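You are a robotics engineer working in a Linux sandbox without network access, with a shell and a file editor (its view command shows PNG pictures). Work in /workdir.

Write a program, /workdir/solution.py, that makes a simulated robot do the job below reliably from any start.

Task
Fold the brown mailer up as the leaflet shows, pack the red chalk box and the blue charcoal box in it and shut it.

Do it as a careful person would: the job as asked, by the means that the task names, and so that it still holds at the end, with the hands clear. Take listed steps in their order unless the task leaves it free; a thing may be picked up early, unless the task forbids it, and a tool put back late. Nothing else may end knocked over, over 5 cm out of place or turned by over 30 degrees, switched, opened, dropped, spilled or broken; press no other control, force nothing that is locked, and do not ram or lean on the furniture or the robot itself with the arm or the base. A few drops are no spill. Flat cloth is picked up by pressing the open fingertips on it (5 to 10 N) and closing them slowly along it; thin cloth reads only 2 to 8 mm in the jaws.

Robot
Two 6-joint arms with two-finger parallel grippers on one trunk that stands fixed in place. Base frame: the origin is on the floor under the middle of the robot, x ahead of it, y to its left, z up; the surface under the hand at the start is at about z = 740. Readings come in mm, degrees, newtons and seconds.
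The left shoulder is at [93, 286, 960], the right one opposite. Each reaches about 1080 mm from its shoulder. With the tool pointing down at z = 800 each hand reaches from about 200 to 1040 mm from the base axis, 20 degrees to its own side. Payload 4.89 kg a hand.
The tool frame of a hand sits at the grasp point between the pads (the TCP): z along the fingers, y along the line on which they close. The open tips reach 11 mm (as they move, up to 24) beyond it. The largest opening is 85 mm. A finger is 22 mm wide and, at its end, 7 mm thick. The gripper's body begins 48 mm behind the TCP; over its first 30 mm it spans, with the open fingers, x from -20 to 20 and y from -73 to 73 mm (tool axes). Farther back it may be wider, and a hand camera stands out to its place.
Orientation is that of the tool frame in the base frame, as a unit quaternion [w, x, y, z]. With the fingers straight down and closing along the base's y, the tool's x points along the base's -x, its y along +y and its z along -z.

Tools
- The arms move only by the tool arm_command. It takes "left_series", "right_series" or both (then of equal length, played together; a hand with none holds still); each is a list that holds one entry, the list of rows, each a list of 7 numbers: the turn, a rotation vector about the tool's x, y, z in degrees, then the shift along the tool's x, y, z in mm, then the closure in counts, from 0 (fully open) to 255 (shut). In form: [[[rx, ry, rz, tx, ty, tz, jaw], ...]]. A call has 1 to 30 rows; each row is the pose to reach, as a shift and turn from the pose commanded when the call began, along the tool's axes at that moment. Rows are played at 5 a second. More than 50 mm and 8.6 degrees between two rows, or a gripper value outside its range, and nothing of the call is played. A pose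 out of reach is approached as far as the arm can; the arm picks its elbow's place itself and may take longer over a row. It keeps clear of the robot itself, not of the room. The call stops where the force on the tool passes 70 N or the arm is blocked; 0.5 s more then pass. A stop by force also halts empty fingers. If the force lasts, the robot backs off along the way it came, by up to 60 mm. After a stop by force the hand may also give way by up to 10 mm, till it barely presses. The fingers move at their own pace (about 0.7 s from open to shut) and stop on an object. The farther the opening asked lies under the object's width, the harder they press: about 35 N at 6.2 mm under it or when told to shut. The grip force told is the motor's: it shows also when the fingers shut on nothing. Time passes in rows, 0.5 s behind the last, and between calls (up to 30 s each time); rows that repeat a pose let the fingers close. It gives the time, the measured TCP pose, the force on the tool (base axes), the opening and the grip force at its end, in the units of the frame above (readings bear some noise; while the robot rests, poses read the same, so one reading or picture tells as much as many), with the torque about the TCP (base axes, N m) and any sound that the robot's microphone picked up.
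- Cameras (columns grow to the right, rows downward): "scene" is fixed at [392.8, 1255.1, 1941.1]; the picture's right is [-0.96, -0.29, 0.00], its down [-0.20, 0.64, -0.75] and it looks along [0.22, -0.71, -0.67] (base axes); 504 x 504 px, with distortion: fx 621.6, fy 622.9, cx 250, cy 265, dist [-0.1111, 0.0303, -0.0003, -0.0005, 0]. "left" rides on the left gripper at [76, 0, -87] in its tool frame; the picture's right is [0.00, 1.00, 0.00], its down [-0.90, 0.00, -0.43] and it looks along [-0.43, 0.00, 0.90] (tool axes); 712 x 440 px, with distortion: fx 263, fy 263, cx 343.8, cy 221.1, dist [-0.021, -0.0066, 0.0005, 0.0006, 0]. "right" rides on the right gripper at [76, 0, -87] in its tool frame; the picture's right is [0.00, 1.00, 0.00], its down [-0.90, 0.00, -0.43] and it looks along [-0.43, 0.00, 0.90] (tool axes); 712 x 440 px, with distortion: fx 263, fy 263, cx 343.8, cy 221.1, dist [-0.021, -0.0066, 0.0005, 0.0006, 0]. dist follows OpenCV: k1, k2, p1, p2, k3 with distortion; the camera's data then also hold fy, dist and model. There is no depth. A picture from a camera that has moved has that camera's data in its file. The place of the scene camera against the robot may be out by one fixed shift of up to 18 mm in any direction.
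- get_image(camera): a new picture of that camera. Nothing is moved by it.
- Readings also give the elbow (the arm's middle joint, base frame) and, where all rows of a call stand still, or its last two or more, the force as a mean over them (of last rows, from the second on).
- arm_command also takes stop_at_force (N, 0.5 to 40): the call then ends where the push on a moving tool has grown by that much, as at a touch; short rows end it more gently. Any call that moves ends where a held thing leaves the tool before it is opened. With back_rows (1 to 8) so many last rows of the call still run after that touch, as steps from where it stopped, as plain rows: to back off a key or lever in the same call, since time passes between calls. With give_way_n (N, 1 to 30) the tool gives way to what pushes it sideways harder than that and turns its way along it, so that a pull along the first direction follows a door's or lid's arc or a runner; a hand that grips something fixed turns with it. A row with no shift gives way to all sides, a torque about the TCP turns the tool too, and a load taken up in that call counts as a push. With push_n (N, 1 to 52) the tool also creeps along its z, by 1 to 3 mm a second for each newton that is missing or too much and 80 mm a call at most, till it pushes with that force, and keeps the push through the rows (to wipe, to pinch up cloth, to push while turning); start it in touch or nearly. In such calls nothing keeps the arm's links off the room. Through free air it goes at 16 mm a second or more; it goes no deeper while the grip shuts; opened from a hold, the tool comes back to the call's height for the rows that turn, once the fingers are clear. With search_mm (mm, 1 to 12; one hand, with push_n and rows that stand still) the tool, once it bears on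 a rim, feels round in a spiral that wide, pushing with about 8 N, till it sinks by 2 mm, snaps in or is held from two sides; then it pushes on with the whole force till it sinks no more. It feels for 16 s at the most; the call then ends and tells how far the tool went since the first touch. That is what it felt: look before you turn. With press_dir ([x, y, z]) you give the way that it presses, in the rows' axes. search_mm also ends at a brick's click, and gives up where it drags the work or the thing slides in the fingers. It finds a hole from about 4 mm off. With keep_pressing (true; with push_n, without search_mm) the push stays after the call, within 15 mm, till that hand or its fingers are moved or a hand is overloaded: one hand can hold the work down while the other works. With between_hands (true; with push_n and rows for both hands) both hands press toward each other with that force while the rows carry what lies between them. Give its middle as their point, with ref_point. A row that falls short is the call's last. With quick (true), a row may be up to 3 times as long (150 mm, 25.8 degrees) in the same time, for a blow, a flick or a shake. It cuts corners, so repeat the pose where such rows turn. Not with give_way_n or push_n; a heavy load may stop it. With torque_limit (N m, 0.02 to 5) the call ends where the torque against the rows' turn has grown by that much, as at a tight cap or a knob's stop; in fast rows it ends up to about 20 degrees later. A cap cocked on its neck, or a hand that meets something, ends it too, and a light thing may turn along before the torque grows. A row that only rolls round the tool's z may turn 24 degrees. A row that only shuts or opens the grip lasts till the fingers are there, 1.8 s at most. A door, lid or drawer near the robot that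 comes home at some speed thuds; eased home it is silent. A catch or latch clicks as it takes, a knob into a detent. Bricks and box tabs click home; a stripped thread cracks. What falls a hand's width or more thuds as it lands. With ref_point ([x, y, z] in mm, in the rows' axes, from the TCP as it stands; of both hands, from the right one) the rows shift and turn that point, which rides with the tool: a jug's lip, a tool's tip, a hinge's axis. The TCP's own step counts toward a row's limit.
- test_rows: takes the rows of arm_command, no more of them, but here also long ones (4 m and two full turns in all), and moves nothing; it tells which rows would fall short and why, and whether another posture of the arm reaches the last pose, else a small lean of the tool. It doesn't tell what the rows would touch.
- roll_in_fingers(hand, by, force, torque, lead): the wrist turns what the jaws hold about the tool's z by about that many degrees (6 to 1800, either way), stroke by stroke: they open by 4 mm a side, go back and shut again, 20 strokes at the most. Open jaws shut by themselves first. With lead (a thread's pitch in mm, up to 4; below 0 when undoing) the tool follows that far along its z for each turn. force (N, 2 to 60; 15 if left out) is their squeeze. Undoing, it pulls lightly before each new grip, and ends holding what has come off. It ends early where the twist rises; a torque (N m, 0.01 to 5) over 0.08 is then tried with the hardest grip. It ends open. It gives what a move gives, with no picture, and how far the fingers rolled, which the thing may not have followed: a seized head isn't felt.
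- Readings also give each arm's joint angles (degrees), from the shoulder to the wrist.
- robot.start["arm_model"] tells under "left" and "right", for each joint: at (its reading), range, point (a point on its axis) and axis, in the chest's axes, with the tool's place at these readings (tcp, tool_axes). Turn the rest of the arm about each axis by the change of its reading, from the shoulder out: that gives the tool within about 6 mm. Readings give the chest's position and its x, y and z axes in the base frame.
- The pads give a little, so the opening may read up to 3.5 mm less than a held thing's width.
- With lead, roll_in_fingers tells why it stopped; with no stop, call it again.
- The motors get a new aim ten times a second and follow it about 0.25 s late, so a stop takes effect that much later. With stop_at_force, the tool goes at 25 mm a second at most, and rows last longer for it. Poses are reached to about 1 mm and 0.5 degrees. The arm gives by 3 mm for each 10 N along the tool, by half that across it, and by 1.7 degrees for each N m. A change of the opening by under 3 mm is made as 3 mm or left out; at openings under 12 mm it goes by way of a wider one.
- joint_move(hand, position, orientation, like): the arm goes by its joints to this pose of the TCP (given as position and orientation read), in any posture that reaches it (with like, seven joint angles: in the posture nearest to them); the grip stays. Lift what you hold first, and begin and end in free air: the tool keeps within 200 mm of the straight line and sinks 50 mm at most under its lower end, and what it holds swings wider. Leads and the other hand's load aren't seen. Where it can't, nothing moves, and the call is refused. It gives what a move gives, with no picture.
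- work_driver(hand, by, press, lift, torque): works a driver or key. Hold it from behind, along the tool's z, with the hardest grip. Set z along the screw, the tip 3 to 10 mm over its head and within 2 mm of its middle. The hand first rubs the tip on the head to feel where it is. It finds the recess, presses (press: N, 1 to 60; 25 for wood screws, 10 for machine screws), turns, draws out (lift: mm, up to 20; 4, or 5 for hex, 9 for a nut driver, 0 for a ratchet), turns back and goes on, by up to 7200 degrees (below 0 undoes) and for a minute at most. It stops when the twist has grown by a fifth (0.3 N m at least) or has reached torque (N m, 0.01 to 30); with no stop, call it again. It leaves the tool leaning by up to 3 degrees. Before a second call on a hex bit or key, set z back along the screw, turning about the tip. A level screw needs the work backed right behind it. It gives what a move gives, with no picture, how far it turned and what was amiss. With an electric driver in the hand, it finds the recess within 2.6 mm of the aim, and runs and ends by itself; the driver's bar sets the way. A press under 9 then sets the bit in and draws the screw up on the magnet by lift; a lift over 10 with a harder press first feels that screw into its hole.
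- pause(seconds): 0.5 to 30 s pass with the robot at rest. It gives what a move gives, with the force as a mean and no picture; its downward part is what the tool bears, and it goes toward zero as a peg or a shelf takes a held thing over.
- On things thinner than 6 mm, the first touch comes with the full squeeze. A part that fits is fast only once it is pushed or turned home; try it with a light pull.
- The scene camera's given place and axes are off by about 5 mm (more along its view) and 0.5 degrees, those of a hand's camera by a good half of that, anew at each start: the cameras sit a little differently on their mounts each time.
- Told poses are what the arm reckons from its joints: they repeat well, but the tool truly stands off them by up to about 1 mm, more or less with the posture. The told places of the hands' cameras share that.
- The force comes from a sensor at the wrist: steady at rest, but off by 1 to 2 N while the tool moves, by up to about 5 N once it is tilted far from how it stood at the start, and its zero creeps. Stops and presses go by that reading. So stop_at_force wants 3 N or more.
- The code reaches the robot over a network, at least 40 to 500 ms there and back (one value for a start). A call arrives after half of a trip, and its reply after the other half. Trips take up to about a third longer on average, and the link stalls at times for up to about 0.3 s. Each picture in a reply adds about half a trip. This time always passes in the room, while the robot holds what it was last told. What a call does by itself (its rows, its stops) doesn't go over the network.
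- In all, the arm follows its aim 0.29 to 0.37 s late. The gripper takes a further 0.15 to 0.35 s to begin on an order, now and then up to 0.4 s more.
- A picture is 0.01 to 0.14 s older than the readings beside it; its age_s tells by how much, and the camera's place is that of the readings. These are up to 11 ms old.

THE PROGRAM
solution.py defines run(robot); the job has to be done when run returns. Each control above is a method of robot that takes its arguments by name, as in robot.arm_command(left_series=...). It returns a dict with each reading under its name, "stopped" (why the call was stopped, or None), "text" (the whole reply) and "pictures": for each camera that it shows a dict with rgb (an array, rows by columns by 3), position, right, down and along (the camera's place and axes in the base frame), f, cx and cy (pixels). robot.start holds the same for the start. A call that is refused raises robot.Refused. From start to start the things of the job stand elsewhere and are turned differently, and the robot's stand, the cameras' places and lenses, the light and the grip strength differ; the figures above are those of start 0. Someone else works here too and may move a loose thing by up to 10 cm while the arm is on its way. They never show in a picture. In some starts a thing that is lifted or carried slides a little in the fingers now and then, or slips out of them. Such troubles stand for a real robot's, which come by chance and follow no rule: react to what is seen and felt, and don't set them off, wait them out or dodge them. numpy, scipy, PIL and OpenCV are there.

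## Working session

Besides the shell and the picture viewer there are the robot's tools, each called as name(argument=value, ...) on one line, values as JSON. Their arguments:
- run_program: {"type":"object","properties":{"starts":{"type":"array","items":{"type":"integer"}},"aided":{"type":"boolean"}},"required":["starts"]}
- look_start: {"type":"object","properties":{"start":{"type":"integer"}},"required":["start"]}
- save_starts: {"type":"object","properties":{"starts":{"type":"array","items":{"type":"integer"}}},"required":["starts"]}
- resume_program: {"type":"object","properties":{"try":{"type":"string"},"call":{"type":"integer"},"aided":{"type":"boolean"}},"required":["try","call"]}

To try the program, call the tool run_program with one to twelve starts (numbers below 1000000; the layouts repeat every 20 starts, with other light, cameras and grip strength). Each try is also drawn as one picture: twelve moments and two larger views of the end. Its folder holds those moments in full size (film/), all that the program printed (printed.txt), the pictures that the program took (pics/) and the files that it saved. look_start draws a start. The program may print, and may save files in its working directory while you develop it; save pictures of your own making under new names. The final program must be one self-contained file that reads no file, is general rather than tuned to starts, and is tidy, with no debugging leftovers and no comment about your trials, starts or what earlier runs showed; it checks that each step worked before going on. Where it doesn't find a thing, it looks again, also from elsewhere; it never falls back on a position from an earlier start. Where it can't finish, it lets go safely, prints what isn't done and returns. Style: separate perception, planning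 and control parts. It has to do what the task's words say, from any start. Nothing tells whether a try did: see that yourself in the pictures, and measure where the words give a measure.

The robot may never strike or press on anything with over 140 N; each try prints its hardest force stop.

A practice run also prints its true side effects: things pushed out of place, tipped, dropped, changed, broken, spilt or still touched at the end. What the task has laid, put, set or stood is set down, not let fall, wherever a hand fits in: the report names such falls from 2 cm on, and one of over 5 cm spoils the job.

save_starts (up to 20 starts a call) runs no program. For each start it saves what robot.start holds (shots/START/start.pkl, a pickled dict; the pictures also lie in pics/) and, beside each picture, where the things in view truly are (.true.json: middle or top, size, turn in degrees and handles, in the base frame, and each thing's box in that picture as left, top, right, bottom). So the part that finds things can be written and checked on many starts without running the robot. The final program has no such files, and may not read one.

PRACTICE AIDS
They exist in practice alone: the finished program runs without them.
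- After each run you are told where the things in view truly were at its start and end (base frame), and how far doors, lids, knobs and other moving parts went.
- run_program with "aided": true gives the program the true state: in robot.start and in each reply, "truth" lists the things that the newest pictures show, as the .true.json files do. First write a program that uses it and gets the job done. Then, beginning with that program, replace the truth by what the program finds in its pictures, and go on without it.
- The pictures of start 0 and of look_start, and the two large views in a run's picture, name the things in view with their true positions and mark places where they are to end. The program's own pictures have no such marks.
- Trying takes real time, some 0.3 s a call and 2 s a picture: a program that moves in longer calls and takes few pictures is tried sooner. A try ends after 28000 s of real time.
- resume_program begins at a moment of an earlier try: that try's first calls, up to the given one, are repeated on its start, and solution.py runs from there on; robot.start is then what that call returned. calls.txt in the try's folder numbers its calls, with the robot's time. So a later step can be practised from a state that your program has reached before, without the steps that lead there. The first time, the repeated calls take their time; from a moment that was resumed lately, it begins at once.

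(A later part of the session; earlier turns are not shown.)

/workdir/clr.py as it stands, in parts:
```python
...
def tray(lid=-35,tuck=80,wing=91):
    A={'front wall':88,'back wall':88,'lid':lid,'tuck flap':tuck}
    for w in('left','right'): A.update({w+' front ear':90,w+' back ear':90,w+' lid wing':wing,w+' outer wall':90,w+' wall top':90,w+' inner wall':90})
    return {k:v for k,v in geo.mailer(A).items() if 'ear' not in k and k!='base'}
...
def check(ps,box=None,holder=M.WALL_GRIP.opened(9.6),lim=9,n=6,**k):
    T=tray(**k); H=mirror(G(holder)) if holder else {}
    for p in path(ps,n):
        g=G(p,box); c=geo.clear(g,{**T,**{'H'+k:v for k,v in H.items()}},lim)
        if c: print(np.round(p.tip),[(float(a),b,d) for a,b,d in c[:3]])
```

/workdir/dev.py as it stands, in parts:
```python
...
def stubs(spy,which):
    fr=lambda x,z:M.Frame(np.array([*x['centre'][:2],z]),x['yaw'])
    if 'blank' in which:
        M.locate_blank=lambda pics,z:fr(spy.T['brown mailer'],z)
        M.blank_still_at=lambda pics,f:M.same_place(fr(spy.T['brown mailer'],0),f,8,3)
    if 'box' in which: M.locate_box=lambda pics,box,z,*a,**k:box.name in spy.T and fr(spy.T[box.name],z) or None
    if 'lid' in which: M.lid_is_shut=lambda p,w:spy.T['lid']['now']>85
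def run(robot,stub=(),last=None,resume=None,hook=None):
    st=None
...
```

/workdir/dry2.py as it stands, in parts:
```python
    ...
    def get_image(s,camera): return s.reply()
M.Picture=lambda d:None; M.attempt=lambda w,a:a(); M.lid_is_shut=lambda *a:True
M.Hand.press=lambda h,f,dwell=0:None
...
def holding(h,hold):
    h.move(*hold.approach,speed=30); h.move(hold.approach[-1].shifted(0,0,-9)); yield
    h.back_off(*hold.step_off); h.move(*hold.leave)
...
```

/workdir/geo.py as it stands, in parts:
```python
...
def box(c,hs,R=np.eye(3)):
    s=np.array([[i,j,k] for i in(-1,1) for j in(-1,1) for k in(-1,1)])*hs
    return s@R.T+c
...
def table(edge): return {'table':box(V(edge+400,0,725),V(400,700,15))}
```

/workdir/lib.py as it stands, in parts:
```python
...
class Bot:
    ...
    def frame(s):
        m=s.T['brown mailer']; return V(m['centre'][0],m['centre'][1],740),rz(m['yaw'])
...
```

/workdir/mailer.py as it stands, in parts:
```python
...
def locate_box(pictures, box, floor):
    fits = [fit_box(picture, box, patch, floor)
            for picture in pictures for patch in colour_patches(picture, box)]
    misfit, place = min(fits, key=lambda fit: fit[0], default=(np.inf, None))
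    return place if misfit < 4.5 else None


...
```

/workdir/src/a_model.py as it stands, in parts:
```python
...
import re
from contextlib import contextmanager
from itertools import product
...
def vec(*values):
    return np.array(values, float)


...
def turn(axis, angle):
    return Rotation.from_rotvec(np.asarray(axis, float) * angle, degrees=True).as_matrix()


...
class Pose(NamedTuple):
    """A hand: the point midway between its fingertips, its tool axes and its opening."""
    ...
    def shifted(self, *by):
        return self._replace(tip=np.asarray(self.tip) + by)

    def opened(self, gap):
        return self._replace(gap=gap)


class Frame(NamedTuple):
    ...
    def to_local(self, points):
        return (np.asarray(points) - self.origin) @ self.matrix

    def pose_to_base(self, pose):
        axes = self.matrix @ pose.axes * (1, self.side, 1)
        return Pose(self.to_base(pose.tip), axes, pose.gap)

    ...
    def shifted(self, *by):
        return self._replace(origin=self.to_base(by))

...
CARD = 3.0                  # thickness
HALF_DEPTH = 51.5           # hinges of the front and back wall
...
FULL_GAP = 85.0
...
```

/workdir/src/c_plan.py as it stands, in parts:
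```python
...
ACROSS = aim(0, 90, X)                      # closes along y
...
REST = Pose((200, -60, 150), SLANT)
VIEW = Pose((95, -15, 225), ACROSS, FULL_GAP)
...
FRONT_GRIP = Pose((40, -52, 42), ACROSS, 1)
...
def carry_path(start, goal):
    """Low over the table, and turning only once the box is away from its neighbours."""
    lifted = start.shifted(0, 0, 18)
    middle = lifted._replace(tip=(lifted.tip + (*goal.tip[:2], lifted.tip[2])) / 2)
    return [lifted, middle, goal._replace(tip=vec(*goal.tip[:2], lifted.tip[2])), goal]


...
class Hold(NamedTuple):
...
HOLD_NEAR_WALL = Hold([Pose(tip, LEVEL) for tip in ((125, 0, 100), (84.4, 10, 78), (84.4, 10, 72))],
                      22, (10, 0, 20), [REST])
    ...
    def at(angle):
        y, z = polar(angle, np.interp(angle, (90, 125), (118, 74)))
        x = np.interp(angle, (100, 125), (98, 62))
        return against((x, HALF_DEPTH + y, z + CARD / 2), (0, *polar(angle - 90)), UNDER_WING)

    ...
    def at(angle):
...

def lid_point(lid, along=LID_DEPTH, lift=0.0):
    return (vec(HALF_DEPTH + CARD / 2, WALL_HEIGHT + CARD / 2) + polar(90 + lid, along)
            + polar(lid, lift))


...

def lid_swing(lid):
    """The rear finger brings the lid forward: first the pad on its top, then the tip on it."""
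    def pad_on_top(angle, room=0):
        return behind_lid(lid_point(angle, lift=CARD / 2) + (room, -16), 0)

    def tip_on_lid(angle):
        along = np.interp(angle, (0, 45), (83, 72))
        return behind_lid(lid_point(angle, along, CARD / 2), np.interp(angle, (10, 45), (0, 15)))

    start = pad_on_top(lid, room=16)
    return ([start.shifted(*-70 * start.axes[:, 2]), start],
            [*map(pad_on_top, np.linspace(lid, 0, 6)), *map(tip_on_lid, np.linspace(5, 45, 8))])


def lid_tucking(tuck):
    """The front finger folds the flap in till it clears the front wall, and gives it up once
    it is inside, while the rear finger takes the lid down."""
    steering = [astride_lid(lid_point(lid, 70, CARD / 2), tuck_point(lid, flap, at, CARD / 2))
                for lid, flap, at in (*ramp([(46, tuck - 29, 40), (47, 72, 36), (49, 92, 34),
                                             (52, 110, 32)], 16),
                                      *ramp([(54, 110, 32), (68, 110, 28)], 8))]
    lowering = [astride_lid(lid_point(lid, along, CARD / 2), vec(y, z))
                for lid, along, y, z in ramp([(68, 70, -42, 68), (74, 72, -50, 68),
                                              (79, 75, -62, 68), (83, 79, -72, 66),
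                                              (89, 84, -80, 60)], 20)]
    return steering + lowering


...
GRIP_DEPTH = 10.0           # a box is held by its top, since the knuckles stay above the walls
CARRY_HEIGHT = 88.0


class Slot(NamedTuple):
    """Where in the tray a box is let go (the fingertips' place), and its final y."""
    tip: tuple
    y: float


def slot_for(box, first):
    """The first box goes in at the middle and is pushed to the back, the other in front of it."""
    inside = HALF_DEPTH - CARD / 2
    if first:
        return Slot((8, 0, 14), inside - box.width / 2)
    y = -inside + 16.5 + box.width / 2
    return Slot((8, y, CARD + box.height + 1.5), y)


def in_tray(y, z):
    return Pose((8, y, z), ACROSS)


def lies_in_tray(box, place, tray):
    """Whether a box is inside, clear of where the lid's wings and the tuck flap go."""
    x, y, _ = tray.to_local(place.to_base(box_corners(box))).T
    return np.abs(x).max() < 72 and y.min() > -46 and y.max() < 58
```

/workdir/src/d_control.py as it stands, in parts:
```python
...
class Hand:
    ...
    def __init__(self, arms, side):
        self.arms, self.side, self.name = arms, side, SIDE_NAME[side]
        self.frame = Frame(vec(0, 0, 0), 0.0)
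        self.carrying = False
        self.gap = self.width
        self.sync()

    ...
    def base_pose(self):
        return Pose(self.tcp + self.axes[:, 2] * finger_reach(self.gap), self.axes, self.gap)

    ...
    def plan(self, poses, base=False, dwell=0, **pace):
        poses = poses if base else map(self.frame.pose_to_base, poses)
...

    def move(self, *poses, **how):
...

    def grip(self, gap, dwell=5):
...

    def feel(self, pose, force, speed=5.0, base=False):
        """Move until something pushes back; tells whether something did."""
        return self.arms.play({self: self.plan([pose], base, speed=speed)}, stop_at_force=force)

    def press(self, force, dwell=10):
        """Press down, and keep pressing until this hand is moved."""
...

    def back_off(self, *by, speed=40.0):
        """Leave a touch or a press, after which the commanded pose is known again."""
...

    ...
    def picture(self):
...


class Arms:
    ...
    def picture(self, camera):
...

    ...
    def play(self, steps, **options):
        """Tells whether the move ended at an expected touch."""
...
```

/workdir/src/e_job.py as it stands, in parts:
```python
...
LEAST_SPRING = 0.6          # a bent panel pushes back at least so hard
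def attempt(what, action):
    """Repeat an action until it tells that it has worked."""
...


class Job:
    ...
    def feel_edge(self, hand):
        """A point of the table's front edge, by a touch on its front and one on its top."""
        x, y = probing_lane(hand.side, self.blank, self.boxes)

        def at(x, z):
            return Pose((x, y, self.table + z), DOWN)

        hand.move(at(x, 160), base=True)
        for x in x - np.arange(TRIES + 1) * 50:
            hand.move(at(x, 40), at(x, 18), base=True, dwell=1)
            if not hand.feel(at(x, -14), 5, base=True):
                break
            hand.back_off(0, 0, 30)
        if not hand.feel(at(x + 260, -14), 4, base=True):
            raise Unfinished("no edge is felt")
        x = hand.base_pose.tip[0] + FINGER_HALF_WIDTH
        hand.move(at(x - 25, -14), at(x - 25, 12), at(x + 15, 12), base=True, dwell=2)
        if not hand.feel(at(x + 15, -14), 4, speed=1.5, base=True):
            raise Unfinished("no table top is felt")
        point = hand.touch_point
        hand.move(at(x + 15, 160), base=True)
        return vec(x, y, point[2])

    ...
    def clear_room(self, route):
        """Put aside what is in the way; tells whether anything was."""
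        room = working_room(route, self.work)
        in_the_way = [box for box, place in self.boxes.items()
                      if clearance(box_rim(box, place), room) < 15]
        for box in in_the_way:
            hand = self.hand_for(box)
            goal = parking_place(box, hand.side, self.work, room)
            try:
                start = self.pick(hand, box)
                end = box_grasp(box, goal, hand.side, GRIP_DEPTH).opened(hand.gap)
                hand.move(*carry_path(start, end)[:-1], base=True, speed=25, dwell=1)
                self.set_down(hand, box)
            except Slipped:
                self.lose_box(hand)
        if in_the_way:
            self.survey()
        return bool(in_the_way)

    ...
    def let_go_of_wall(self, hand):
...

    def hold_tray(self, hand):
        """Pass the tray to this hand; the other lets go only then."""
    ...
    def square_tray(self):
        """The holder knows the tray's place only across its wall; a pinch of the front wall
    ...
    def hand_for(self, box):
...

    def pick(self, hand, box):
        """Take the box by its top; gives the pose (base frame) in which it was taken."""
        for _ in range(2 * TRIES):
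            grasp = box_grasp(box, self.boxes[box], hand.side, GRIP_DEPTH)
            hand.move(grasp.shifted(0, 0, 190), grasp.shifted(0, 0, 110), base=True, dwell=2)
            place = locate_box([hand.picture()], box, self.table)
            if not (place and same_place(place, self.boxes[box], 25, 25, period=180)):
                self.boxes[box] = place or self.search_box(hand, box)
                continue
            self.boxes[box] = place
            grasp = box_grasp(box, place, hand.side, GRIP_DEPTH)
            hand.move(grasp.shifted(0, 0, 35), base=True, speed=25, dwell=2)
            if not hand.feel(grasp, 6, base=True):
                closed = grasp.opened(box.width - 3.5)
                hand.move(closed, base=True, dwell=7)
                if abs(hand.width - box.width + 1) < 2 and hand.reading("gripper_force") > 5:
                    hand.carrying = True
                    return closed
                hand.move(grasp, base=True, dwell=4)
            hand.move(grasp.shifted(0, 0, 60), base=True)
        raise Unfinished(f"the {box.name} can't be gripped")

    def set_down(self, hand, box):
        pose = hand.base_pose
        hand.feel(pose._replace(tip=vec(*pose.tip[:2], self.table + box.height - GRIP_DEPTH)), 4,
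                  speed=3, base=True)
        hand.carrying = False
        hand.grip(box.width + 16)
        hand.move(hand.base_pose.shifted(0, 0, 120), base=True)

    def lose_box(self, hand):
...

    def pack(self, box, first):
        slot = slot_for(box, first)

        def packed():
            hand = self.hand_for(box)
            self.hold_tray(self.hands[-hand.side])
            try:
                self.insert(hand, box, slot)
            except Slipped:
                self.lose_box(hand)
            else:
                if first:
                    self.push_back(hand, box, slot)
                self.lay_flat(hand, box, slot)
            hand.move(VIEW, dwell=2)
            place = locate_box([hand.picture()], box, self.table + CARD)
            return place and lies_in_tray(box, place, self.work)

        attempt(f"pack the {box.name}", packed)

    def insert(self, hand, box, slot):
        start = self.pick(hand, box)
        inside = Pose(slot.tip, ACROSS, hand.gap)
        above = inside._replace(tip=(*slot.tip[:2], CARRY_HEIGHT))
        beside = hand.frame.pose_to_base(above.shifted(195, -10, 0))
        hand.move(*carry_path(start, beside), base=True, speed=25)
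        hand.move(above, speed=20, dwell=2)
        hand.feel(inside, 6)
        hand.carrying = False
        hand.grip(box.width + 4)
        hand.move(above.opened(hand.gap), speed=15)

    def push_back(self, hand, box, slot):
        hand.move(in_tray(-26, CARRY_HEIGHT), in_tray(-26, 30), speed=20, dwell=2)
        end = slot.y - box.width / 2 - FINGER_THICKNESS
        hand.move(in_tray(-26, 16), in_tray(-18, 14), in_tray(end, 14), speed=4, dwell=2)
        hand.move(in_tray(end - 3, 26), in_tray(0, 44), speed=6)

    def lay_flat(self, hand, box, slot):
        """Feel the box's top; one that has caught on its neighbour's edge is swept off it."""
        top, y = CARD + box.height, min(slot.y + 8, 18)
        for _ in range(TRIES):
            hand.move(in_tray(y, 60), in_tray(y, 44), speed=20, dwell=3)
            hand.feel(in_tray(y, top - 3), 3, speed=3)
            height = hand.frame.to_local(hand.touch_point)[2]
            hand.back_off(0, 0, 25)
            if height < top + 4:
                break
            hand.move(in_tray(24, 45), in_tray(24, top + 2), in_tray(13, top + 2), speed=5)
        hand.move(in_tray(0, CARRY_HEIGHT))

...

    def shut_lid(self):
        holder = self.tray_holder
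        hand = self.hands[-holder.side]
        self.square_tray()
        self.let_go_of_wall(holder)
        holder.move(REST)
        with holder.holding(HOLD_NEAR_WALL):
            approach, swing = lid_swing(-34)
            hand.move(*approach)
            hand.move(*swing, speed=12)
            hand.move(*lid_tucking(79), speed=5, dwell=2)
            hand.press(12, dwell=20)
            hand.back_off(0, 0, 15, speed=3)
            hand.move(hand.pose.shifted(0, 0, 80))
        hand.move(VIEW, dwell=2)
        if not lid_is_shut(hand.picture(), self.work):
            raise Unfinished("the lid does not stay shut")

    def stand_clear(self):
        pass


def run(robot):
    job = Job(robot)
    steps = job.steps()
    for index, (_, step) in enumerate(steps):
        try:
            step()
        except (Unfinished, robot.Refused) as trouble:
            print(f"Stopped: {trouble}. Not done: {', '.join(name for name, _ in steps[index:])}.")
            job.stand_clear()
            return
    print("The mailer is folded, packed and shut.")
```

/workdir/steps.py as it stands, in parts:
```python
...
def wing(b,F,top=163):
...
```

```bash
cd /workdir && python - <<'EOF'
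import re
def sub(f,a,b):
    s=open(f).read(); assert s.count(a)==1,(f,a,s.count(a)); open(f,'w').write(s.replace(a,b))
P,C,J,A='src/c_plan.py','src/d_control.py','src/e_job.py','src/a_model.py'
sub(P,'''CARRY_HEIGHT = 88.0
''','''CARRY_HEIGHT = 88.0
LANE_X = 15.0               # things go in off the middle, to pass the hand that holds the tray
''')
sub(P,'''    return Slot((8, y, CARD + box.height + 1.5), y)


def in_tray(y, z):
    return Pose((8, y, z), ACROSS)
''','''    return Slot((LANE_X, y, CARD + box.height + 1.5), y)


def way_into_tray(slot, gap):
    """Beside the tray, above it, between its walls, and at the slot."""
    y = slot.tip[1]
    return [Pose(tip, ACROSS, gap) for tip in ((210, y - 14, CARRY_HEIGHT), (LANE_X, y, CARRY_HEIGHT),
                                               (LANE_X, y, 42), slot.tip)]


def in_tray(y, z):
    """Shut fingers, which lean back where their knuckles come near the front wall."""
    return Pose((LANE_X, y, z), turn(X, min(y, 0) / 4) @ ACROSS)
''')
sub(C,'''    def feel(self, pose, force, speed=5.0, base=False):
        """Move until something pushes back; tells whether something did."""
        return self.arms.play({self: self.plan([pose], base, speed=speed)}, stop_at_force=force)
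''','''    def feel(self, *poses, force, speed=5.0, base=False):
        """Move until something pushes back; tells whether something did."""
        return self.arms.play({self: self.plan(poses, base, speed=speed)}, stop_at_force=force)
''')
s=open(J).read()
s=s.replace('hand.feel(at(x, -14), 5,','hand.feel(at(x, -14), force=5,').replace('hand.feel(at(x + 260, -14), 4,','hand.feel(at(x + 260, -14), force=4,').replace('hand.feel(at(x + 15, -14), 4,','hand.feel(at(x + 15, -14), force=4,').replace('hand.feel(grasp, 6,','hand.feel(grasp, force=6,').replace('hand.feel(in_tray(y, top - 3), 3,','hand.feel(in_tray(y, top - 3), force=3,')
s=s.replace('hand.carrying = False','hand.carrying = None').replace('hand.carrying = True','hand.carrying = box')
open(J,'w').write(s)
sub(C,'self.carrying = False','self.carrying = None')
sub(J,'''    def set_down(self, hand, box):
        pose = hand.base_pose
        hand.feel(pose._replace(tip=vec(*pose.tip[:2], self.table + box.height - GRIP_DEPTH)), 4,
                  speed=3, base=True)
''','''    def set_down(self, hand):
        box, (x, y, _) = hand.carrying, hand.base_pose.tip
        hand.feel(hand.base_pose._replace(tip=vec(x, y, self.table + box.height - GRIP_DEPTH)),
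                  force=4, speed=3, base=True)
''')
sub(J,'self.set_down(hand, box)\n            except','self.set_down(hand)\n            except')
s=open(J).read()
i=s.index('    def pack(self'); j=s.index('    def push_back')
s=s[:i]+'''    def pack(self, box, first):
        slot = slot_for(box, first)

        def packed():
            hand = self.hand_for(box)
            self.hold_tray(self.hands[-hand.side])
            try:
                self.insert(hand, box, slot)
            except Slipped:
                self.lose_box(hand)
            if not self.is_in_tray(hand, box):
                return False
            if first:
                self.push_back(hand, box, slot)
            self.lay_flat(hand, box, slot)
            return self.is_in_tray(hand, box)

        attempt(f"pack the {box.name}", packed)

    def is_in_tray(self, hand, box):
        hand.move(VIEW, dwell=2)
        place = locate_box([hand.picture()], box, self.table + CARD)
        return place and lies_in_tray(box, place, self.work)

    def insert(self, hand, box, slot):
        """A box that meets something on its way in is taken back to the table."""
        start = self.pick(hand, box)
        beside, above, *down = way_into_tray(slot, hand.gap)
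        way = carry_path(start, hand.frame.pose_to_base(beside))
        hand.move(*way, base=True, speed=25)
        hand.move(above, speed=20, dwell=2)
        if hand.feel(*down, force=6) and hand.pose.tip[2] > slot.tip[2] + 12:
            hand.move(above, beside, speed=20)
            hand.move(*way[::-1], base=True, speed=25, dwell=1)
            self.set_down(hand)
            return
        hand.carrying = None
        hand.grip(box.width + 4)
        hand.move(down[0].opened(hand.gap), above.opened(hand.gap), speed=15)

'''+s[j:]
i=s.index('    def shut_lid'); j=s.index('def run(robot)')
s=s[:i]+'''    def shut_lid(self):
        holder = self.tray_holder
        hand = self.hands[-holder.side]
        self.square_tray()
        self.let_go_of_wall(holder)
        holder.move(REST)
        with holder.holding(HOLD_NEAR_WALL):
            attempt("shut the lid", lambda: self.tuck_lid_in(hand))
        hand.move(VIEW, dwell=2)
        hand.picture()

    def tuck_lid_in(self, hand):
        """Tells whether the lid went all the way down and does not follow the finger up."""
        approach, swing = lid_swing()
        hand.move(*approach)
        hand.move(*swing, speed=12)
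        hand.move(*lid_tucking(), speed=5, dwell=2)
        hand.press(12, dwell=20)
        pressed = hand.frame.to_local(hand.touch_point)[2] - swing[-1].tip[2] * 0
        hand.back_off(0, 0, 9, speed=3)
        hand.grip(hand.gap, dwell=12)
        following = hand.force
        hand.move(hand.pose.shifted(0, 0, 110), dwell=4)
        spring = (following - hand.force)[2]
        print("lid", pressed, spring, lid_tucking()[-1].tip)
        return spring < LEAST_SPRING

    def stand_clear(self):
        """Set down what is carried, let go, and draw the hands back along their fingers."""
        for hand in self.hands.values():
            with suppress(Unfinished, Slipped, self.arms.robot.Refused):
                if hand.carrying:
                    self.set_down(hand)
                elif hand.width > hand.gap + 1:
                    hand.grip(min(hand.width + 16, FULL_GAP))
                back = hand.base_pose.shifted(*-70 * hand.axes[:, 2])
                hand.move(back, back.shifted(0, 0, 80), base=True, speed=15)


'''+s[j:]
open(J,'w').write(s)
sub(A,'from contextlib import contextmanager','from contextlib import contextmanager, suppress')
sub(P,'def lid_swing(lid):','def lid_swing():')
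sub(P,'start = pad_on_top(lid, room=16)','start = pad_on_top(OPEN_LID, room=16)')
sub(P,'np.linspace(lid, 0, 6)','np.linspace(OPEN_LID, 0, 6)')
sub(P,'def lid_tucking(tuck):','def lid_tucking():')
sub(P,'(46, tuck - 29, 40)','(46, 50, 40)')
sub(P,'''def lid_point(''','''OPEN_LID = -34.0            # where it rests once the tuck flap is folded


def lid_point(''')
sub(P,'''    return ([start.shifted(*-70 * start.axes[:, 2]), start],''','''    return ([start._replace(tip=(60, 20, 215)), start.shifted(0, 0, 70), start],''')
sub('dev.py',"    if 'lid' in which: M.lid_is_shut=lambda p,w:spy.T['lid']['now']>85\n","")
sub('dry2.py',"; M.lid_is_shut=lambda *a:True","; M.lies_in_tray=lambda *a:True")
EOF
python build.py && python - <<'EOF'
from clr import *
for box,first in((M.BLUE,True),(M.RED,False)):
    s=M.slot_for(box,first); print(box.name,s)
    w=M.way_into_tray(s,box.width-3.5)
    check(w,box,lim=7,n=8)
print('push'); it=M.in_tray
check([M.VIEW,it(-26,88),it(-26,30),it(-26,16),it(-18,14),it(8,14),it(5,26),it(0,44),it(18,60),it(18,17),it(0,88),M.VIEW],lim=7)
print('square'); a=M.FRONT_GRIP.opened(30)
check([M.VIEW,a.shifted(40,0,90),a.shifted(0,0,40),a],lim=7)
print('to lid'); ap,sw=M.lid_swing()
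check([a.shifted(40,0,90),*ap],lim=9,holder=M.HOLD_NEAR_WALL.approach[-1])
print('from rest'); check([M.REST,a.shifted(40,0,90),M.REST],lim=9,lid=0,tuck=0,wing=0)
EOF
```

```text
blue charcoal box Slot(tip=(8, 0, 14), y=32.5)
[88. -5. 88.] [(5.6, 'knuckle-', 'right lid wing'), (6.0, 'coupler-', 'right lid wing')]
[64. -4. 88.] [(4.2, 'knuckle-', 'right lid wing'), (4.7, 'coupler-', 'right lid wing')]
[15.  0. 88.] [(3.9, 'BOX', 'Hcoupler+')]
[15.  0. 82.] [(3.9, 'BOX', 'Hcoupler+')]
[15.  0. 76.] [(3.9, 'BOX', 'Hcoupler+')]
[15.  0. 71.] [(4.3, 'BOX', 'Hcoupler+')]
[15.  0. 65.] [(6.9, 'BOX', 'Hcoupler+')]
[ 9.  0. 18.] [(5.5, 'knuckle-', 'lid'), (6.0, 'knuckle-', 'back wall'), (6.1, 'knuckle+', 'front wall')]
[ 8.  0. 14.] [(3.8, 'knuckle+', 'front wall'), (3.8, 'knuckle-', 'back wall'), (3.9, 'knuckle-', 'lid')]
red chalk box Slot(tip=(15.0, -11.0, 21.5), y=-11.0)
[ 15. -11.  88.] [(1.5, 'BOX', 'Hcoupler+')]
[ 15. -11.  82.] [(4.4, 'BOX', 'Hcoupler+')]
[ 15. -11.  54.] [(5.2, 'back+', 'front wall')]
[ 15. -11.  48.] [(4.9, 'back+', 'front wall')]
[ 15. -11.  42.] [(4.7, 'back+', 'front wall')]
[ 15. -11.  39.] [(4.6, 'back+', 'front wall')]
[ 15. -11.  37.] [(4.5, 'back+', 'front wall')]
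[ 15. -11.  34.] [(4.4, 'back+', 'front wall')]
[ 15. -11.  32.] [(4.3, 'back+', 'front wall')]
[ 15. -11.  29.] [(4.2, 'back+', 'front wall')]
[ 15. -11.  27.] [(4.1, 'back+', 'front wall')]
[ 15. -11.  24.] [(4.0, 'back+', 'front wall'), (6.8, 'knuckle+', 'front wall')]
[ 15. -11.  22.] [(3.9, 'back+', 'front wall'), (4.3, 'knuckle+', 'front wall'), (7.0, 'spring+', 'front wall')]
push
[ 15. -26.  18.] [(6.7, 'coupler+', 'front wall')]
[ 15. -26.  16.] [(4.9, 'coupler+', 'front wall'), (5.9, 'knuckle+', 'front wall')]
[ 15. -25.  16.] [(5.5, 'coupler+', 'front wall'), (5.9, 'knuckle+', 'front wall')]
[ 15. -23.  15.] [(5.9, 'knuckle+', 'front wall'), (6.1, 'coupler+', 'front wall')]
[ 15. -22.  15.] [(6.0, 'knuckle+', 'front wall'), (6.7, 'coupler+', 'front wall')]
[ 15. -21.  15.] [(6.2, 'knuckle+', 'front wall')]
[ 15. -19.  14.] [(6.6, 'knuckle+', 'front wall')]
[15. 18. 17.] [(3.4, 'coupler-', 'lid'), (4.3, 'knuckle-', 'lid'), (4.9, 'knuckle-', 'back wall')]
[ 28.  -2. 111.] [(6.9, 'coupler-', 'tuck flap')]
square
to lid
[  0.  84. 125.] [(8.3, 'palm', 'tuck flap')]
from rest
```

```bash
cd /workdir && cat > ed.py <<'EOF'
P,C,J,A,S='src/c_plan.py','src/d_control.py','src/e_job.py','src/a_model.py','src/b_see.py'
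def sub(f,a,b):
    s=open(f).read(); assert s.count(a)==1,(f,a,s.count(a)); open(f,'w').write(s.replace(a,b))
def between(f,a,b,new):
    s=open(f).read(); i=s.index(a); j=s.index(b,i) if b else len(s); open(f,'w').write(s[:i]+new+s[j:])
EOF
python - <<'EOF'
from ed import *
between(P,'LANE_X = ','def lies_in_tray','''

class Slot(NamedTuple):
    """Where the fingertips bring a box between the walls and where they let go, and its final y.
    It goes in off the middle, to pass the hand that holds the tray."""
    entry: tuple
    tip: tuple
    y: float


def slot_for(box, first):
    """The first box goes in at the middle and is pushed to the back, the other in front of it."""
    inside = HALF_DEPTH - CARD / 2
    if first:
        return Slot((17, 0, 42), (8, 0, 14), inside - box.width / 2)
    y = -inside + 16.5 + box.width / 2
    return Slot((23, y, 42), (15, y, CARD + box.height + 1.5), y)


def way_over_wall(slot, gap):
    """From beside the tray to above the slot, in front of the lid's wing."""
    x, y, _ = slot.entry
    return [Pose((*at, CARRY_HEIGHT), ACROSS, gap) for at in ((210, -20), (65, -10), (x, y))]


def in_tray(y, z):
    """Shut fingers, which lean back where their knuckles come near the front wall."""
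    return Pose((15, y, z), turn(X, min(y, 0) / 4) @ ACROSS)


''')
between(J,'        beside, above, *down','    def push_back','''        beside, *over = way_over_wall(slot, hand.gap)
        way = carry_path(start, hand.frame.pose_to_base(beside))
        entry, inside = (Pose(tip, ACROSS, hand.gap) for tip in (slot.entry, slot.tip))
        hand.move(*way, base=True, speed=25)
        hand.move(*over, speed=20, dwell=2)
        if hand.feel(entry, inside, force=6) and hand.pose.tip[2] > slot.tip[2] + 12:
            hand.move(*over[::-1], beside, speed=20)
            hand.move(*way[::-1], base=True, speed=25, dwell=1)
            self.set_down(hand)
            return
        hand.carrying = None
        hand.grip(box.width + 4)
        hand.move(entry.opened(hand.gap), over[-1].opened(hand.gap), speed=15)

''')
sub(J,'min(slot.y + 8, 18)','min(slot.y + 8, 17)')
EOF
python build.py && python - <<'EOF'
from clr import *
for box,first in((M.BLUE,True),(M.RED,False)):
    s=M.slot_for(box,first); print(box.name,s)
    w=M.way_over_wall(s,box.width-3.5)+[M.Pose(t,M.ACROSS,box.width-3.5) for t in s[:2]]
    check(w,box,lim=6.5,n=5)
EOF
cat > t.py <<'EOF'
import dev
def run(robot): dev.run(robot)
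EOF
python dry2.py 620 2>&1 | cut -c1-170 | tail -22
```

```text
blue charcoal box Slot(entry=(17, 0, 42), tip=(8, 0, 14), y=32.5)
[17.  0. 88.] [(5.0, 'BOX', 'Hcoupler+')]
[17.  0. 79.] [(5.0, 'BOX', 'Hcoupler+')]
[17.  0. 70.] [(6.4, 'BOX', 'Hcoupler+')]
[ 8.  0. 14.] [(3.8, 'knuckle+', 'front wall'), (3.8, 'knuckle-', 'back wall'), (3.9, 'knuckle-', 'lid')]
red chalk box Slot(entry=(23, -11.0, 42), tip=(15, -11.0, 21.5), y=-11.0)
[ 65. -10.  88.] [(5.5, 'knuckle-', 'right lid wing'), (5.7, 'coupler-', 'right lid wing')]
[ 23. -11.  51.] [(5.0, 'back+', 'front wall')]
[ 23. -11.  42.] [(4.7, 'back+', 'front wall')]
[ 21. -11.  38.] [(4.5, 'back+', 'front wall')]
[ 20. -11.  34.] [(4.4, 'back+', 'front wall')]
[ 18. -11.  30.] [(4.2, 'back+', 'front wall')]
[ 17. -11.  26.] [(4.1, 'back+', 'front wall')]
[ 15. -11.  22.] [(3.9, 'back+', 'front wall'), (4.3, 'knuckle+', 'front wall')]
roll_sides:1179.latch:1209 !! call 89 {'hands': (6.5, 'palm', 'block', 14)}
roll_sides:1179.latch:1209 !! call 90 {'hands': (7.5, 'coupler-', 'block', 0)}
latch:1210.clicked:1205 !! call 91 {'hands': (7.5, 'coupler-', 'block', 0)}
clicked:1206.pinch_wall:1197 !! call 92 {'hands': (7.5, 'coupler-', 'block', 0)}
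latch:1209.back_off:885 !! call 93 {'hands': (10.8, 'coupler-', 'block', 0)}
roll_sides:1183.latch:1209 !! call 103 {'hands': (6.5, 'block', 'palm', 14)}
roll_sides:1183.latch:1209 !! call 104 {'hands': (7.5, 'block', 'coupler+', 0)}
latch:1210.clicked:1205 !! call 105 {'hands': (7.5, 'block', 'coupler+', 0)}
clicked:1206.pinch_wall:1197 !! call 106 {'hands': (7.5, 'block', 'coupler+', 0)}
latch:1209.back_off:885 !! call 107 {'hands': (10.8, 'block', 'coupler+', 0)}
fold_tuck_flap:1261.stroke:905 !! call 135 {'hands': (11.0, 'w3', 'w3', 18)}
stroke:906.grip:872 !! call 136 {'hands': (12.4, 'body', 'coupler+', 0)}
fold_tuck_flap:1261.stroke:908 !! call 137 {'hands': (11.0, 'w3', 'w3', 2)}
packed:1309.insert:1333 !! call 143 {'hands': (6.9, 'padbox', 'coupler+', 10)}
insert:1334.feel:876 !! call 144 {'hands': (6.9, 'padbox', 'coupler+', 0)}
insert:1340.grip:872 !! call 145 {'hands': (10.9, 'palm', 'coupler+', 0)}
packed:1309.insert:1341 !! call 146 {'hands': (14.9, 'palm', 'coupler+', 0)}
packed:1315.push_back:1346 !! call 149 {'hands': (8.5, 'block', 'coupler+', 4)}
packed:1309.insert:1333 !! call 167 {'hands': (8.8, 'coupler-', 'padbox', 10)}
insert:1334.feel:876 !! call 168 {'hands': (10.9, 'coupler-', 'block', 14)}
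insert:1340.grip:872 !! call 169 {'hands': (10.9, 'coupler-', 'block', 0)}
lid 61.23290953214314 0 (0, np.float64(-55.48051389174047), np.float64(61.2328868417332))
```

run_program(starts=[7,8,10,12], aided=true)

```text
start 7: the program ran to its end; ended at 653 s after 265 calls; force stops 0; side effects: none; picture: runs/032_start7/film.png
truly, at the start (base frame, mm): brown mailer middle [748.0, 146.0, 741.0], turned -116.0 degrees; red chalk box middle [721.0, -143.0, 748.0], turned 86.0 degrees; brown mailer inside top [752.0, 144.0, 743.0], turned -116.0 degrees; blue charcoal box middle [767.0, 448.0, 748.0], turned 150.0 degrees; brown mailer right inner wall middle [668.0, -17.0, 741.0], turned to -0.0 degrees (shut 90.0, open 0.0); brown mailer right wall top middle [682.0, 11.0, 741.0], turned to -0.0 degrees (shut 90.0, open 0.0); brown mailer right outer wall middle [696.0, 40.0, 741.0], turned to -0.0 degrees (shut 90.0, open 0.0); brown mailer right front ear middle [630.0, 84.0, 741.0], turned to -0.0 degrees (shut 90.0, open 0.0); brown mailer left front ear middle [725.0, 277.0, 741.0], turned to -0.0 degrees (shut 90.0, open 0.0); brown mailer front wall middle [676.0, 181.0, 741.0], turned to 0.0 degrees (shut 90.0, open 0.0); brown mailer right back ear middle [772.0, 15.0, 741.0], turned to 0.0 degrees (shut 90.0, open 0.0)
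truly, at the end (base frame, mm): brown mailer middle [674.0, 0.0, 741.0], turned -90.0 degrees; brown mailer inside top [678.0, 0.0, 743.0], turned -90.0 degrees; blue charcoal box middle [706.0, 5.0, 751.0], turned 90.0 degrees; brown mailer right wall top middle [673.0, -85.0, 800.0], turned to 83.1 degrees (shut 90.0, open 0.0); brown mailer left wall top middle [674.0, 86.0, 800.0], turned to 88.6 degrees (shut 90.0, open 0.0); brown mailer left outer wall middle [674.0, 89.0, 771.0], turned to 89.5 degrees (shut 90.0, open 0.0); brown mailer right lid wing middle [674.0, -75.0, 777.0], turned to 95.9 degrees (shut 90.0, open 0.0); brown mailer left inner wall middle [674.0, 82.0, 771.0], turned to 90.7 degrees (shut 90.0, open 0.0); brown mailer lid middle [674.0, 0.0, 798.0], turned to 90.8 degrees (shut 90.0, open 0.0); brown mailer left lid wing middle [675.0, 76.0, 777.0], turned to 94.5 degrees (shut 90.0, open 0.0); brown mailer right inner wall middle [673.0, -81.0, 772.0], turned to 96.1 degrees (shut 90.0, open 0.0); brown mailer right outer wall middle [673.0, -88.0, 771.0], turned to 89.6 degrees (shut 90.0, open 0.0); brown mailer tuck flap middle [625.0, 1.0, 770.0], turned to 88.7 degrees (shut 90.0, open 0.0); brown mailer front wall middle [622.0, 1.0, 770.0], turned to 89.2 degrees (shut 90.0, open 0.0); brown mailer back wall middle [725.0, 0.0, 771.0], turned to 91.2 degrees (shut 90.0, open 0.0)
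truly, parts that move: brown mailer right inner wall turns from 90 (shut) to 0 (open) degrees: -0 at the start, -0 to 111.6 on the way, 96.1 at the end; brown mailer right wall top turns from 90 (shut) to 0 (open) degrees: -0 at the start, -0 to 86.3 on the way, 83.1 at the end; brown mailer right outer wall turns from 90 (shut) to 0 (open) degrees: -0 at the start, -0 to 91.6 on the way, 89.6 at the end; brown mailer right front ear turns from 90 (shut) to 0 (open) degrees: -0 at the start, -25.7 to 148.4 on the way, 89.4 at the end; brown mailer left front ear turns from 90 (shut) to 0 (open) degrees: -0 at the start, -25.7 to 147.6 on the way, 89.4 at the end; brown mailer front wall turns from 90 (shut) to 0 (open) degrees: 0 at the start, -0.4 to 145.7 on the way, 89.2 at the end; brown mailer right back ear turns from 90 (shut) to 0 (open) degrees: 0 at the start, -25.9 to 141.8 on the way, 89.4 at the end; brown mailer left outer wall turns from 90 (shut) to 0 (open) degrees: -0 at the start, -0 to 90.4 on the way, 89.5 at the end
lid 54.58359999129618 -0.09999999999999998 (0, np.float64(-55.48051389174047), np.float64(61.2328868417332))
calls 265 B=91 F=89 M=(0,0,1,0,0) blue=(-5,32,11,180,0) lbe=90 lfe=89 lid=91 lin=91 lout=90 ltop=89 lwing=94 rbe=89 red=(10,-11,11,180,0) rfe=89 rin=96 rout=90 rtop=83 rwing=96 tuck=89

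start 8: the program ran to its end; ended at 718 s after 258 calls; force stops 0; side effects: none; picture: runs/032_start8/film.png
truly, at the start (base frame, mm): brown mailer middle [705.0, 10.0, 741.0], turned -62.0 degrees; red chalk box middle [844.0, -283.0, 748.0], turned -12.0 degrees; brown mailer inside top [708.0, 12.0, 743.0], turned -62.0 degrees; blue charcoal box middle [816.0, 305.0, 748.0], turned 155.0 degrees; brown mailer right front ear middle [685.0, -122.0, 741.0], turned to -0.0 degrees (shut 90.0, open 0.0); brown mailer right inner wall middle [790.0, -150.0, 741.0], turned to -0.0 degrees (shut 90.0, open 0.0); brown mailer right wall top middle [775.0, -122.0, 741.0], turned to -0.0 degrees (shut 90.0, open 0.0); brown mailer right outer wall middle [760.0, -94.0, 741.0], turned to -0.0 degrees (shut 90.0, open 0.0); brown mailer front wall middle [634.0, -27.0, 741.0], turned to 0.0 degrees (shut 90.0, open 0.0); brown mailer left inner wall middle [620.0, 170.0, 741.0], turned to -0.0 degrees (shut 90.0, open 0.0); brown mailer left wall top middle [634.0, 143.0, 741.0], turned to -0.0 degrees (shut 90.0, open 0.0); brown mailer right back ear middle [825.0, -47.0, 741.0], turned to 0.0 degrees (shut 90.0, open 0.0); brown mailer left back ear middle [724.0, 142.0, 741.0], turned to 0.0 degrees (shut 90.0, open 0.0); brown mailer left outer wall middle [649.0, 114.0, 741.0], turned to -0.0 degrees (shut 90.0, open 0.0); brown mailer left lid wing middle [800.0, 172.0, 741.0], turned to 0.0 degrees (shut 90.0, open 0.0); brown mailer left front ear middle [584.0, 68.0, 741.0], turned to -0.0 degrees (shut 90.0, open 0.0)
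truly, at the end (base frame, mm): brown mailer middle [673.0, 0.0, 741.0], turned -90.0 degrees; red chalk box middle [664.0, -13.0, 751.0], turned 91.0 degrees; brown mailer inside top [677.0, 0.0, 743.0], turned -90.0 degrees; blue charcoal box middle [705.0, 4.0, 751.0], turned 90.0 degrees; brown mailer right wall top middle [673.0, -86.0, 800.0], turned to 81.8 degrees (shut 90.0, open 0.0); brown mailer left wall top middle [673.0, 85.0, 800.0], turned to 89.3 degrees (shut 90.0, open 0.0); brown mailer left outer wall middle [673.0, 88.0, 771.0], turned to 89.5 degrees (shut 90.0, open 0.0); brown mailer right lid wing middle [674.0, -75.0, 777.0], turned to 96.7 degrees (shut 90.0, open 0.0); brown mailer lid middle [674.0, 0.0, 798.0], turned to 90.3 degrees (shut 90.0, open 0.0); brown mailer left inner wall middle [673.0, 81.0, 771.0], turned to 90.0 degrees (shut 90.0, open 0.0); brown mailer left lid wing middle [674.0, 74.0, 777.0], turned to 95.9 degrees (shut 90.0, open 0.0); brown mailer right inner wall middle [673.0, -82.0, 772.0], turned to 97.4 degrees (shut 90.0, open 0.0); brown mailer right outer wall middle [673.0, -89.0, 771.0], turned to 89.6 degrees (shut 90.0, open 0.0); brown mailer tuck flap middle [624.0, 0.0, 771.0], turned to 89.3 degrees (shut 90.0, open 0.0); brown mailer front wall middle [621.0, 0.0, 770.0], turned to 89.2 degrees (shut 90.0, open 0.0); brown mailer back wall middle [724.0, -1.0, 771.0], turned to 91.2 degrees (shut 90.0, open 0.0)
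truly, parts that move: brown mailer right front ear turns from 90 (shut) to 0 (open) degrees: -0 at the start, -22.9 to 154.2 on the way, 89.4 at the end; brown mailer right inner wall turns from 90 (shut) to 0 (open) degrees: -0 at the start, -0 to 111.5 on the way, 97.4 at the end; brown mailer right wall top turns from 90 (shut) to 0 (open) degrees: -0 at the start, -0 to 88 on the way, 81.8 at the end; brown mailer right outer wall turns from 90 (shut) to 0 (open) degrees: -0 at the start, -0 to 91.1 on the way, 89.6 at the end; brown mailer front wall turns from 90 (shut) to 0 (open) degrees: 0 at the start, -0.4 to 144.7 on the way, 89.2 at the end; brown mailer left inner wall turns from 90 (shut) to 0 (open) degrees: -0 at the start, -0 to 109.2 on the way, 90 at the end; brown mailer left wall top turns from 90 (shut) to 0 (open) degrees: -0 at the start, -0 to 99.3 on the way, 89.3 at the end; brown mailer right back ear turns from 90 (shut) to 0 (open) degrees: 0 at the start, -27.5 to 139.7 on the way, 89.4 at the end
lid 55.038468629156796 0.19999999999999996 (0, np.float64(-55.48051389174047), np.float64(61.2328868417332))
calls 258 B=91 F=89 M=(0,-1,1,0,0) blue=(-4,31,11,180,0) lbe=89 lfe=89 lid=90 lin=90 lout=90 ltop=89 lwing=96 rbe=89 red=(13,-10,11,-179,0) rfe=89 rin=97 rout=90 rtop=82 rwing=97 tuck=89

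start 10: the program ran to its end; ended at 662 s after 249 calls; force stops 0; side effects: none; picture: runs/032_start10/film.png
truly, at the start (base frame, mm): brown mailer middle [791.0, -45.0, 741.0], turned -57.0 degrees; red chalk box middle [720.0, -368.0, 748.0], turned 71.0 degrees; brown mailer inside top [794.0, -43.0, 743.0], turned -57.0 degrees; blue charcoal box middle [764.0, 327.0, 748.0], turned -107.0 degrees; brown mailer left inner wall middle [691.0, 107.0, 741.0], turned to -0.0 degrees (shut 90.0, open 0.0); brown mailer right front ear middle [784.0, -178.0, 741.0], turned to -0.0 degrees (shut 90.0, open 0.0); brown mailer left wall top middle [709.0, 80.0, 741.0], turned to -0.0 degrees (shut 90.0, open 0.0); brown mailer front wall middle [724.0, -89.0, 741.0], turned to 0.0 degrees (shut 90.0, open 0.0); brown mailer left outer wall middle [726.0, 53.0, 741.0], turned to -0.0 degrees (shut 90.0, open 0.0); brown mailer left front ear middle [666.0, 2.0, 741.0], turned to -0.0 degrees (shut 90.0, open 0.0); brown mailer right wall top middle [873.0, -170.0, 741.0], turned to -0.0 degrees (shut 90.0, open 0.0); brown mailer right inner wall middle [890.0, -197.0, 741.0], turned to -0.0 degrees (shut 90.0, open 0.0); brown mailer right outer wall middle [855.0, -143.0, 741.0], turned to -0.0 degrees (shut 90.0, open 0.0); brown mailer left back ear middle [798.0, 88.0, 741.0], turned to 0.0 degrees (shut 90.0, open 0.0)
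truly, at the end (base frame, mm): brown mailer middle [674.0, 0.0, 741.0], turned -90.0 degrees; red chalk box middle [663.0, -15.0, 751.0], turned 90.0 degrees; brown mailer inside top [678.0, 0.0, 743.0], turned -90.0 degrees; blue charcoal box middle [704.0, 1.0, 751.0], turned -90.0 degrees; brown mailer right wall top middle [673.0, -85.0, 800.0], turned to 83.8 degrees (shut 90.0, open 0.0); brown mailer left wall top middle [674.0, 85.0, 800.0], turned to 85.3 degrees (shut 90.0, open 0.0); brown mailer left outer wall middle [675.0, 88.0, 771.0], turned to 89.5 degrees (shut 90.0, open 0.0); brown mailer right lid wing middle [674.0, -75.0, 778.0], turned to 95.6 degrees (shut 90.0, open 0.0); brown mailer lid middle [674.0, 0.0, 799.0], turned to 89.5 degrees (shut 90.0, open 0.0); brown mailer left inner wall middle [674.0, 81.0, 772.0], turned to 94.0 degrees (shut 90.0, open 0.0); brown mailer left lid wing middle [675.0, 75.0, 778.0], turned to 95.4 degrees (shut 90.0, open 0.0); brown mailer right inner wall middle [673.0, -82.0, 772.0], turned to 95.5 degrees (shut 90.0, open 0.0); brown mailer right outer wall middle [673.0, -89.0, 771.0], turned to 89.5 degrees (shut 90.0, open 0.0); brown mailer tuck flap middle [625.0, 0.0, 773.0], turned to 90.1 degrees (shut 90.0, open 0.0); brown mailer front wall middle [622.0, 0.0, 770.0], turned to 89.2 degrees (shut 90.0, open 0.0); brown mailer back wall middle [725.0, 0.0, 771.0], turned to 91.2 degrees (shut 90.0, open 0.0)
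truly, parts that move: brown mailer left inner wall turns from 90 (shut) to 0 (open) degrees: -0 at the start, -0 to 98.9 on the way, 94 at the end; brown mailer right front ear turns from 90 (shut) to 0 (open) degrees: -0 at the start, -23 to 152.1 on the way, 89.4 at the end; brown mailer left wall top turns from 90 (shut) to 0 (open) degrees: -0 at the start, -0 to 99.4 on the way, 85.3 at the end; brown mailer front wall turns from 90 (shut) to 0 (open) degrees: 0 at the start, -0.4 to 144.7 on the way, 89.2 at the end; brown mailer left outer wall turns from 90 (shut) to 0 (open) degrees: -0 at the start, -0 to 90.4 on the way, 89.5 at the end; brown mailer left front ear turns from 90 (shut) to 0 (open) degrees: -0 at the start, -23 to 148.9 on the way, 89.4 at the end; brown mailer right wall top turns from 90 (shut) to 0 (open) degrees: -0 at the start, -0 to 87.6 on the way, 83.8 at the end; brown mailer right inner wall turns from 90 (shut) to 0 (open) degrees: -0 at the start, -0 to 111.1 on the way, 95.5 at the end
lid 54.32375622700454 0.4 (0, np.float64(-55.48051389174047), np.float64(61.2328868417332))
calls 249 B=91 F=89 M=(0,0,1,0,0) blue=(-1,30,11,0,0) lbe=89 lfe=89 lid=90 lin=94 lout=90 ltop=85 lwing=95 rbe=90 red=(15,-11,11,-180,0) rfe=89 rin=96 rout=90 rtop=84 rwing=96 tuck=90

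start 12: the program ran to its end; ended at 686 s after 273 calls; force stops 0; side effects: none; picture: runs/032_start12/film.png
truly, at the start (base frame, mm): brown mailer middle [765.0, 155.0, 741.0], turned -67.0 degrees; red chalk box middle [766.0, -280.0, 748.0], turned -58.0 degrees; brown mailer inside top [769.0, 156.0, 743.0], turned -67.0 degrees; blue charcoal box middle [824.0, 413.0, 748.0], turned -20.0 degrees; brown mailer left inner wall middle [696.0, 322.0, 741.0], turned to -0.0 degrees (shut 90.0, open 0.0); brown mailer left wall top middle [708.0, 293.0, 741.0], turned to -0.0 degrees (shut 90.0, open 0.0); brown mailer left outer wall middle [720.0, 263.0, 741.0], turned to -0.0 degrees (shut 90.0, open 0.0); brown mailer left back ear middle [797.0, 284.0, 741.0], turned to 0.0 degrees (shut 90.0, open 0.0); brown mailer left front ear middle [651.0, 224.0, 741.0], turned to -0.0 degrees (shut 90.0, open 0.0); brown mailer left lid wing middle [875.0, 307.0, 741.0], turned to 0.0 degrees (shut 90.0, open 0.0); brown mailer back wall middle [840.0, 186.0, 741.0], turned to -0.0 degrees (shut 90.0, open 0.0); brown mailer right front ear middle [734.0, 25.0, 741.0], turned to -0.0 degrees (shut 90.0, open 0.0); brown mailer front wall middle [691.0, 124.0, 741.0], turned to 0.0 degrees (shut 90.0, open 0.0); brown mailer lid middle [913.0, 216.0, 741.0], turned to -0.0 degrees (shut 90.0, open 0.0); brown mailer right inner wall middle [835.0, -13.0, 741.0], turned to -0.0 degrees (shut 90.0, open 0.0); brown mailer right wall top middle [823.0, 16.0, 741.0], turned to -0.0 degrees (shut 90.0, open 0.0)
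truly, at the end (base frame, mm): brown mailer middle [674.0, 0.0, 741.0], turned -90.0 degrees; red chalk box middle [662.0, -18.0, 751.0], turned -90.0 degrees; brown mailer inside top [678.0, 0.0, 743.0], turned -90.0 degrees; blue charcoal box middle [705.0, 6.0, 751.0], turned -91.0 degrees; brown mailer right wall top middle [673.0, -85.0, 800.0], turned to 80.7 degrees (shut 90.0, open 0.0); brown mailer left wall top middle [674.0, 85.0, 800.0], turned to 82.8 degrees (shut 90.0, open 0.0); brown mailer left outer wall middle [674.0, 88.0, 771.0], turned to 89.6 degrees (shut 90.0, open 0.0); brown mailer right lid wing middle [674.0, -75.0, 777.0], turned to 95.3 degrees (shut 90.0, open 0.0); brown mailer left inner wall middle [674.0, 81.0, 772.0], turned to 96.4 degrees (shut 90.0, open 0.0); brown mailer lid middle [674.0, 0.0, 798.0], turned to 91.0 degrees (shut 90.0, open 0.0); brown mailer left lid wing middle [675.0, 76.0, 776.0], turned to 93.1 degrees (shut 90.0, open 0.0); brown mailer right inner wall middle [673.0, -82.0, 772.0], turned to 98.5 degrees (shut 90.0, open 0.0); brown mailer right outer wall middle [673.0, -89.0, 771.0], turned to 89.6 degrees (shut 90.0, open 0.0); brown mailer tuck flap middle [625.0, 0.0, 770.0], turned to 88.6 degrees (shut 90.0, open 0.0); brown mailer front wall middle [622.0, 0.0, 770.0], turned to 89.2 degrees (shut 90.0, open 0.0); brown mailer back wall middle [724.0, 0.0, 771.0], turned to 91.3 degrees (shut 90.0, open 0.0)
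truly, parts that move: brown mailer left inner wall turns from 90 (shut) to 0 (open) degrees: -0 at the start, -0 to 109.7 on the way, 96.4 at the end; brown mailer left wall top turns from 90 (shut) to 0 (open) degrees: -0 at the start, -0 to 99.3 on the way, 82.8 at the end; brown mailer left outer wall turns from 90 (shut) to 0 (open) degrees: -0 at the start, -0 to 90.4 on the way, 89.6 at the end; brown mailer left back ear turns from 90 (shut) to 0 (open) degrees: 0 at the start, -27.9 to 148 on the way, 89.5 at the end; brown mailer left front ear turns from 90 (shut) to 0 (open) degrees: -0 at the start, -23.2 to 146.1 on the way, 89.4 at the end; brown mailer left lid wing turns from 90 (shut) to 0 (open) degrees: 0 at the start, -0.1 to 161.8 on the way, 93.1 at the end; brown mailer back wall turns from 90 (shut) to 0 (open) degrees: -0 at the start, -0.2 to 146.7 on the way, 91.3 at the end; brown mailer right front ear turns from 90 (shut) to 0 (open) degrees: -0 at the start, -23.2 to 154.6 on the way, 89.4 at the end
lid 54.8508293656713 0.0 (0, np.float64(-55.48051389174047), np.float64(61.2328868417332))
calls 273 B=91 F=89 M=(0,0,1,0,0) blue=(-6,31,11,-1,0) lbe=90 lfe=89 lid=91 lin=96 lout=90 ltop=83 lwing=93 rbe=89 red=(18,-12,11,0,0) rfe=89 rin=98 rout=90 rtop=81 rwing=95 tuck=89
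```

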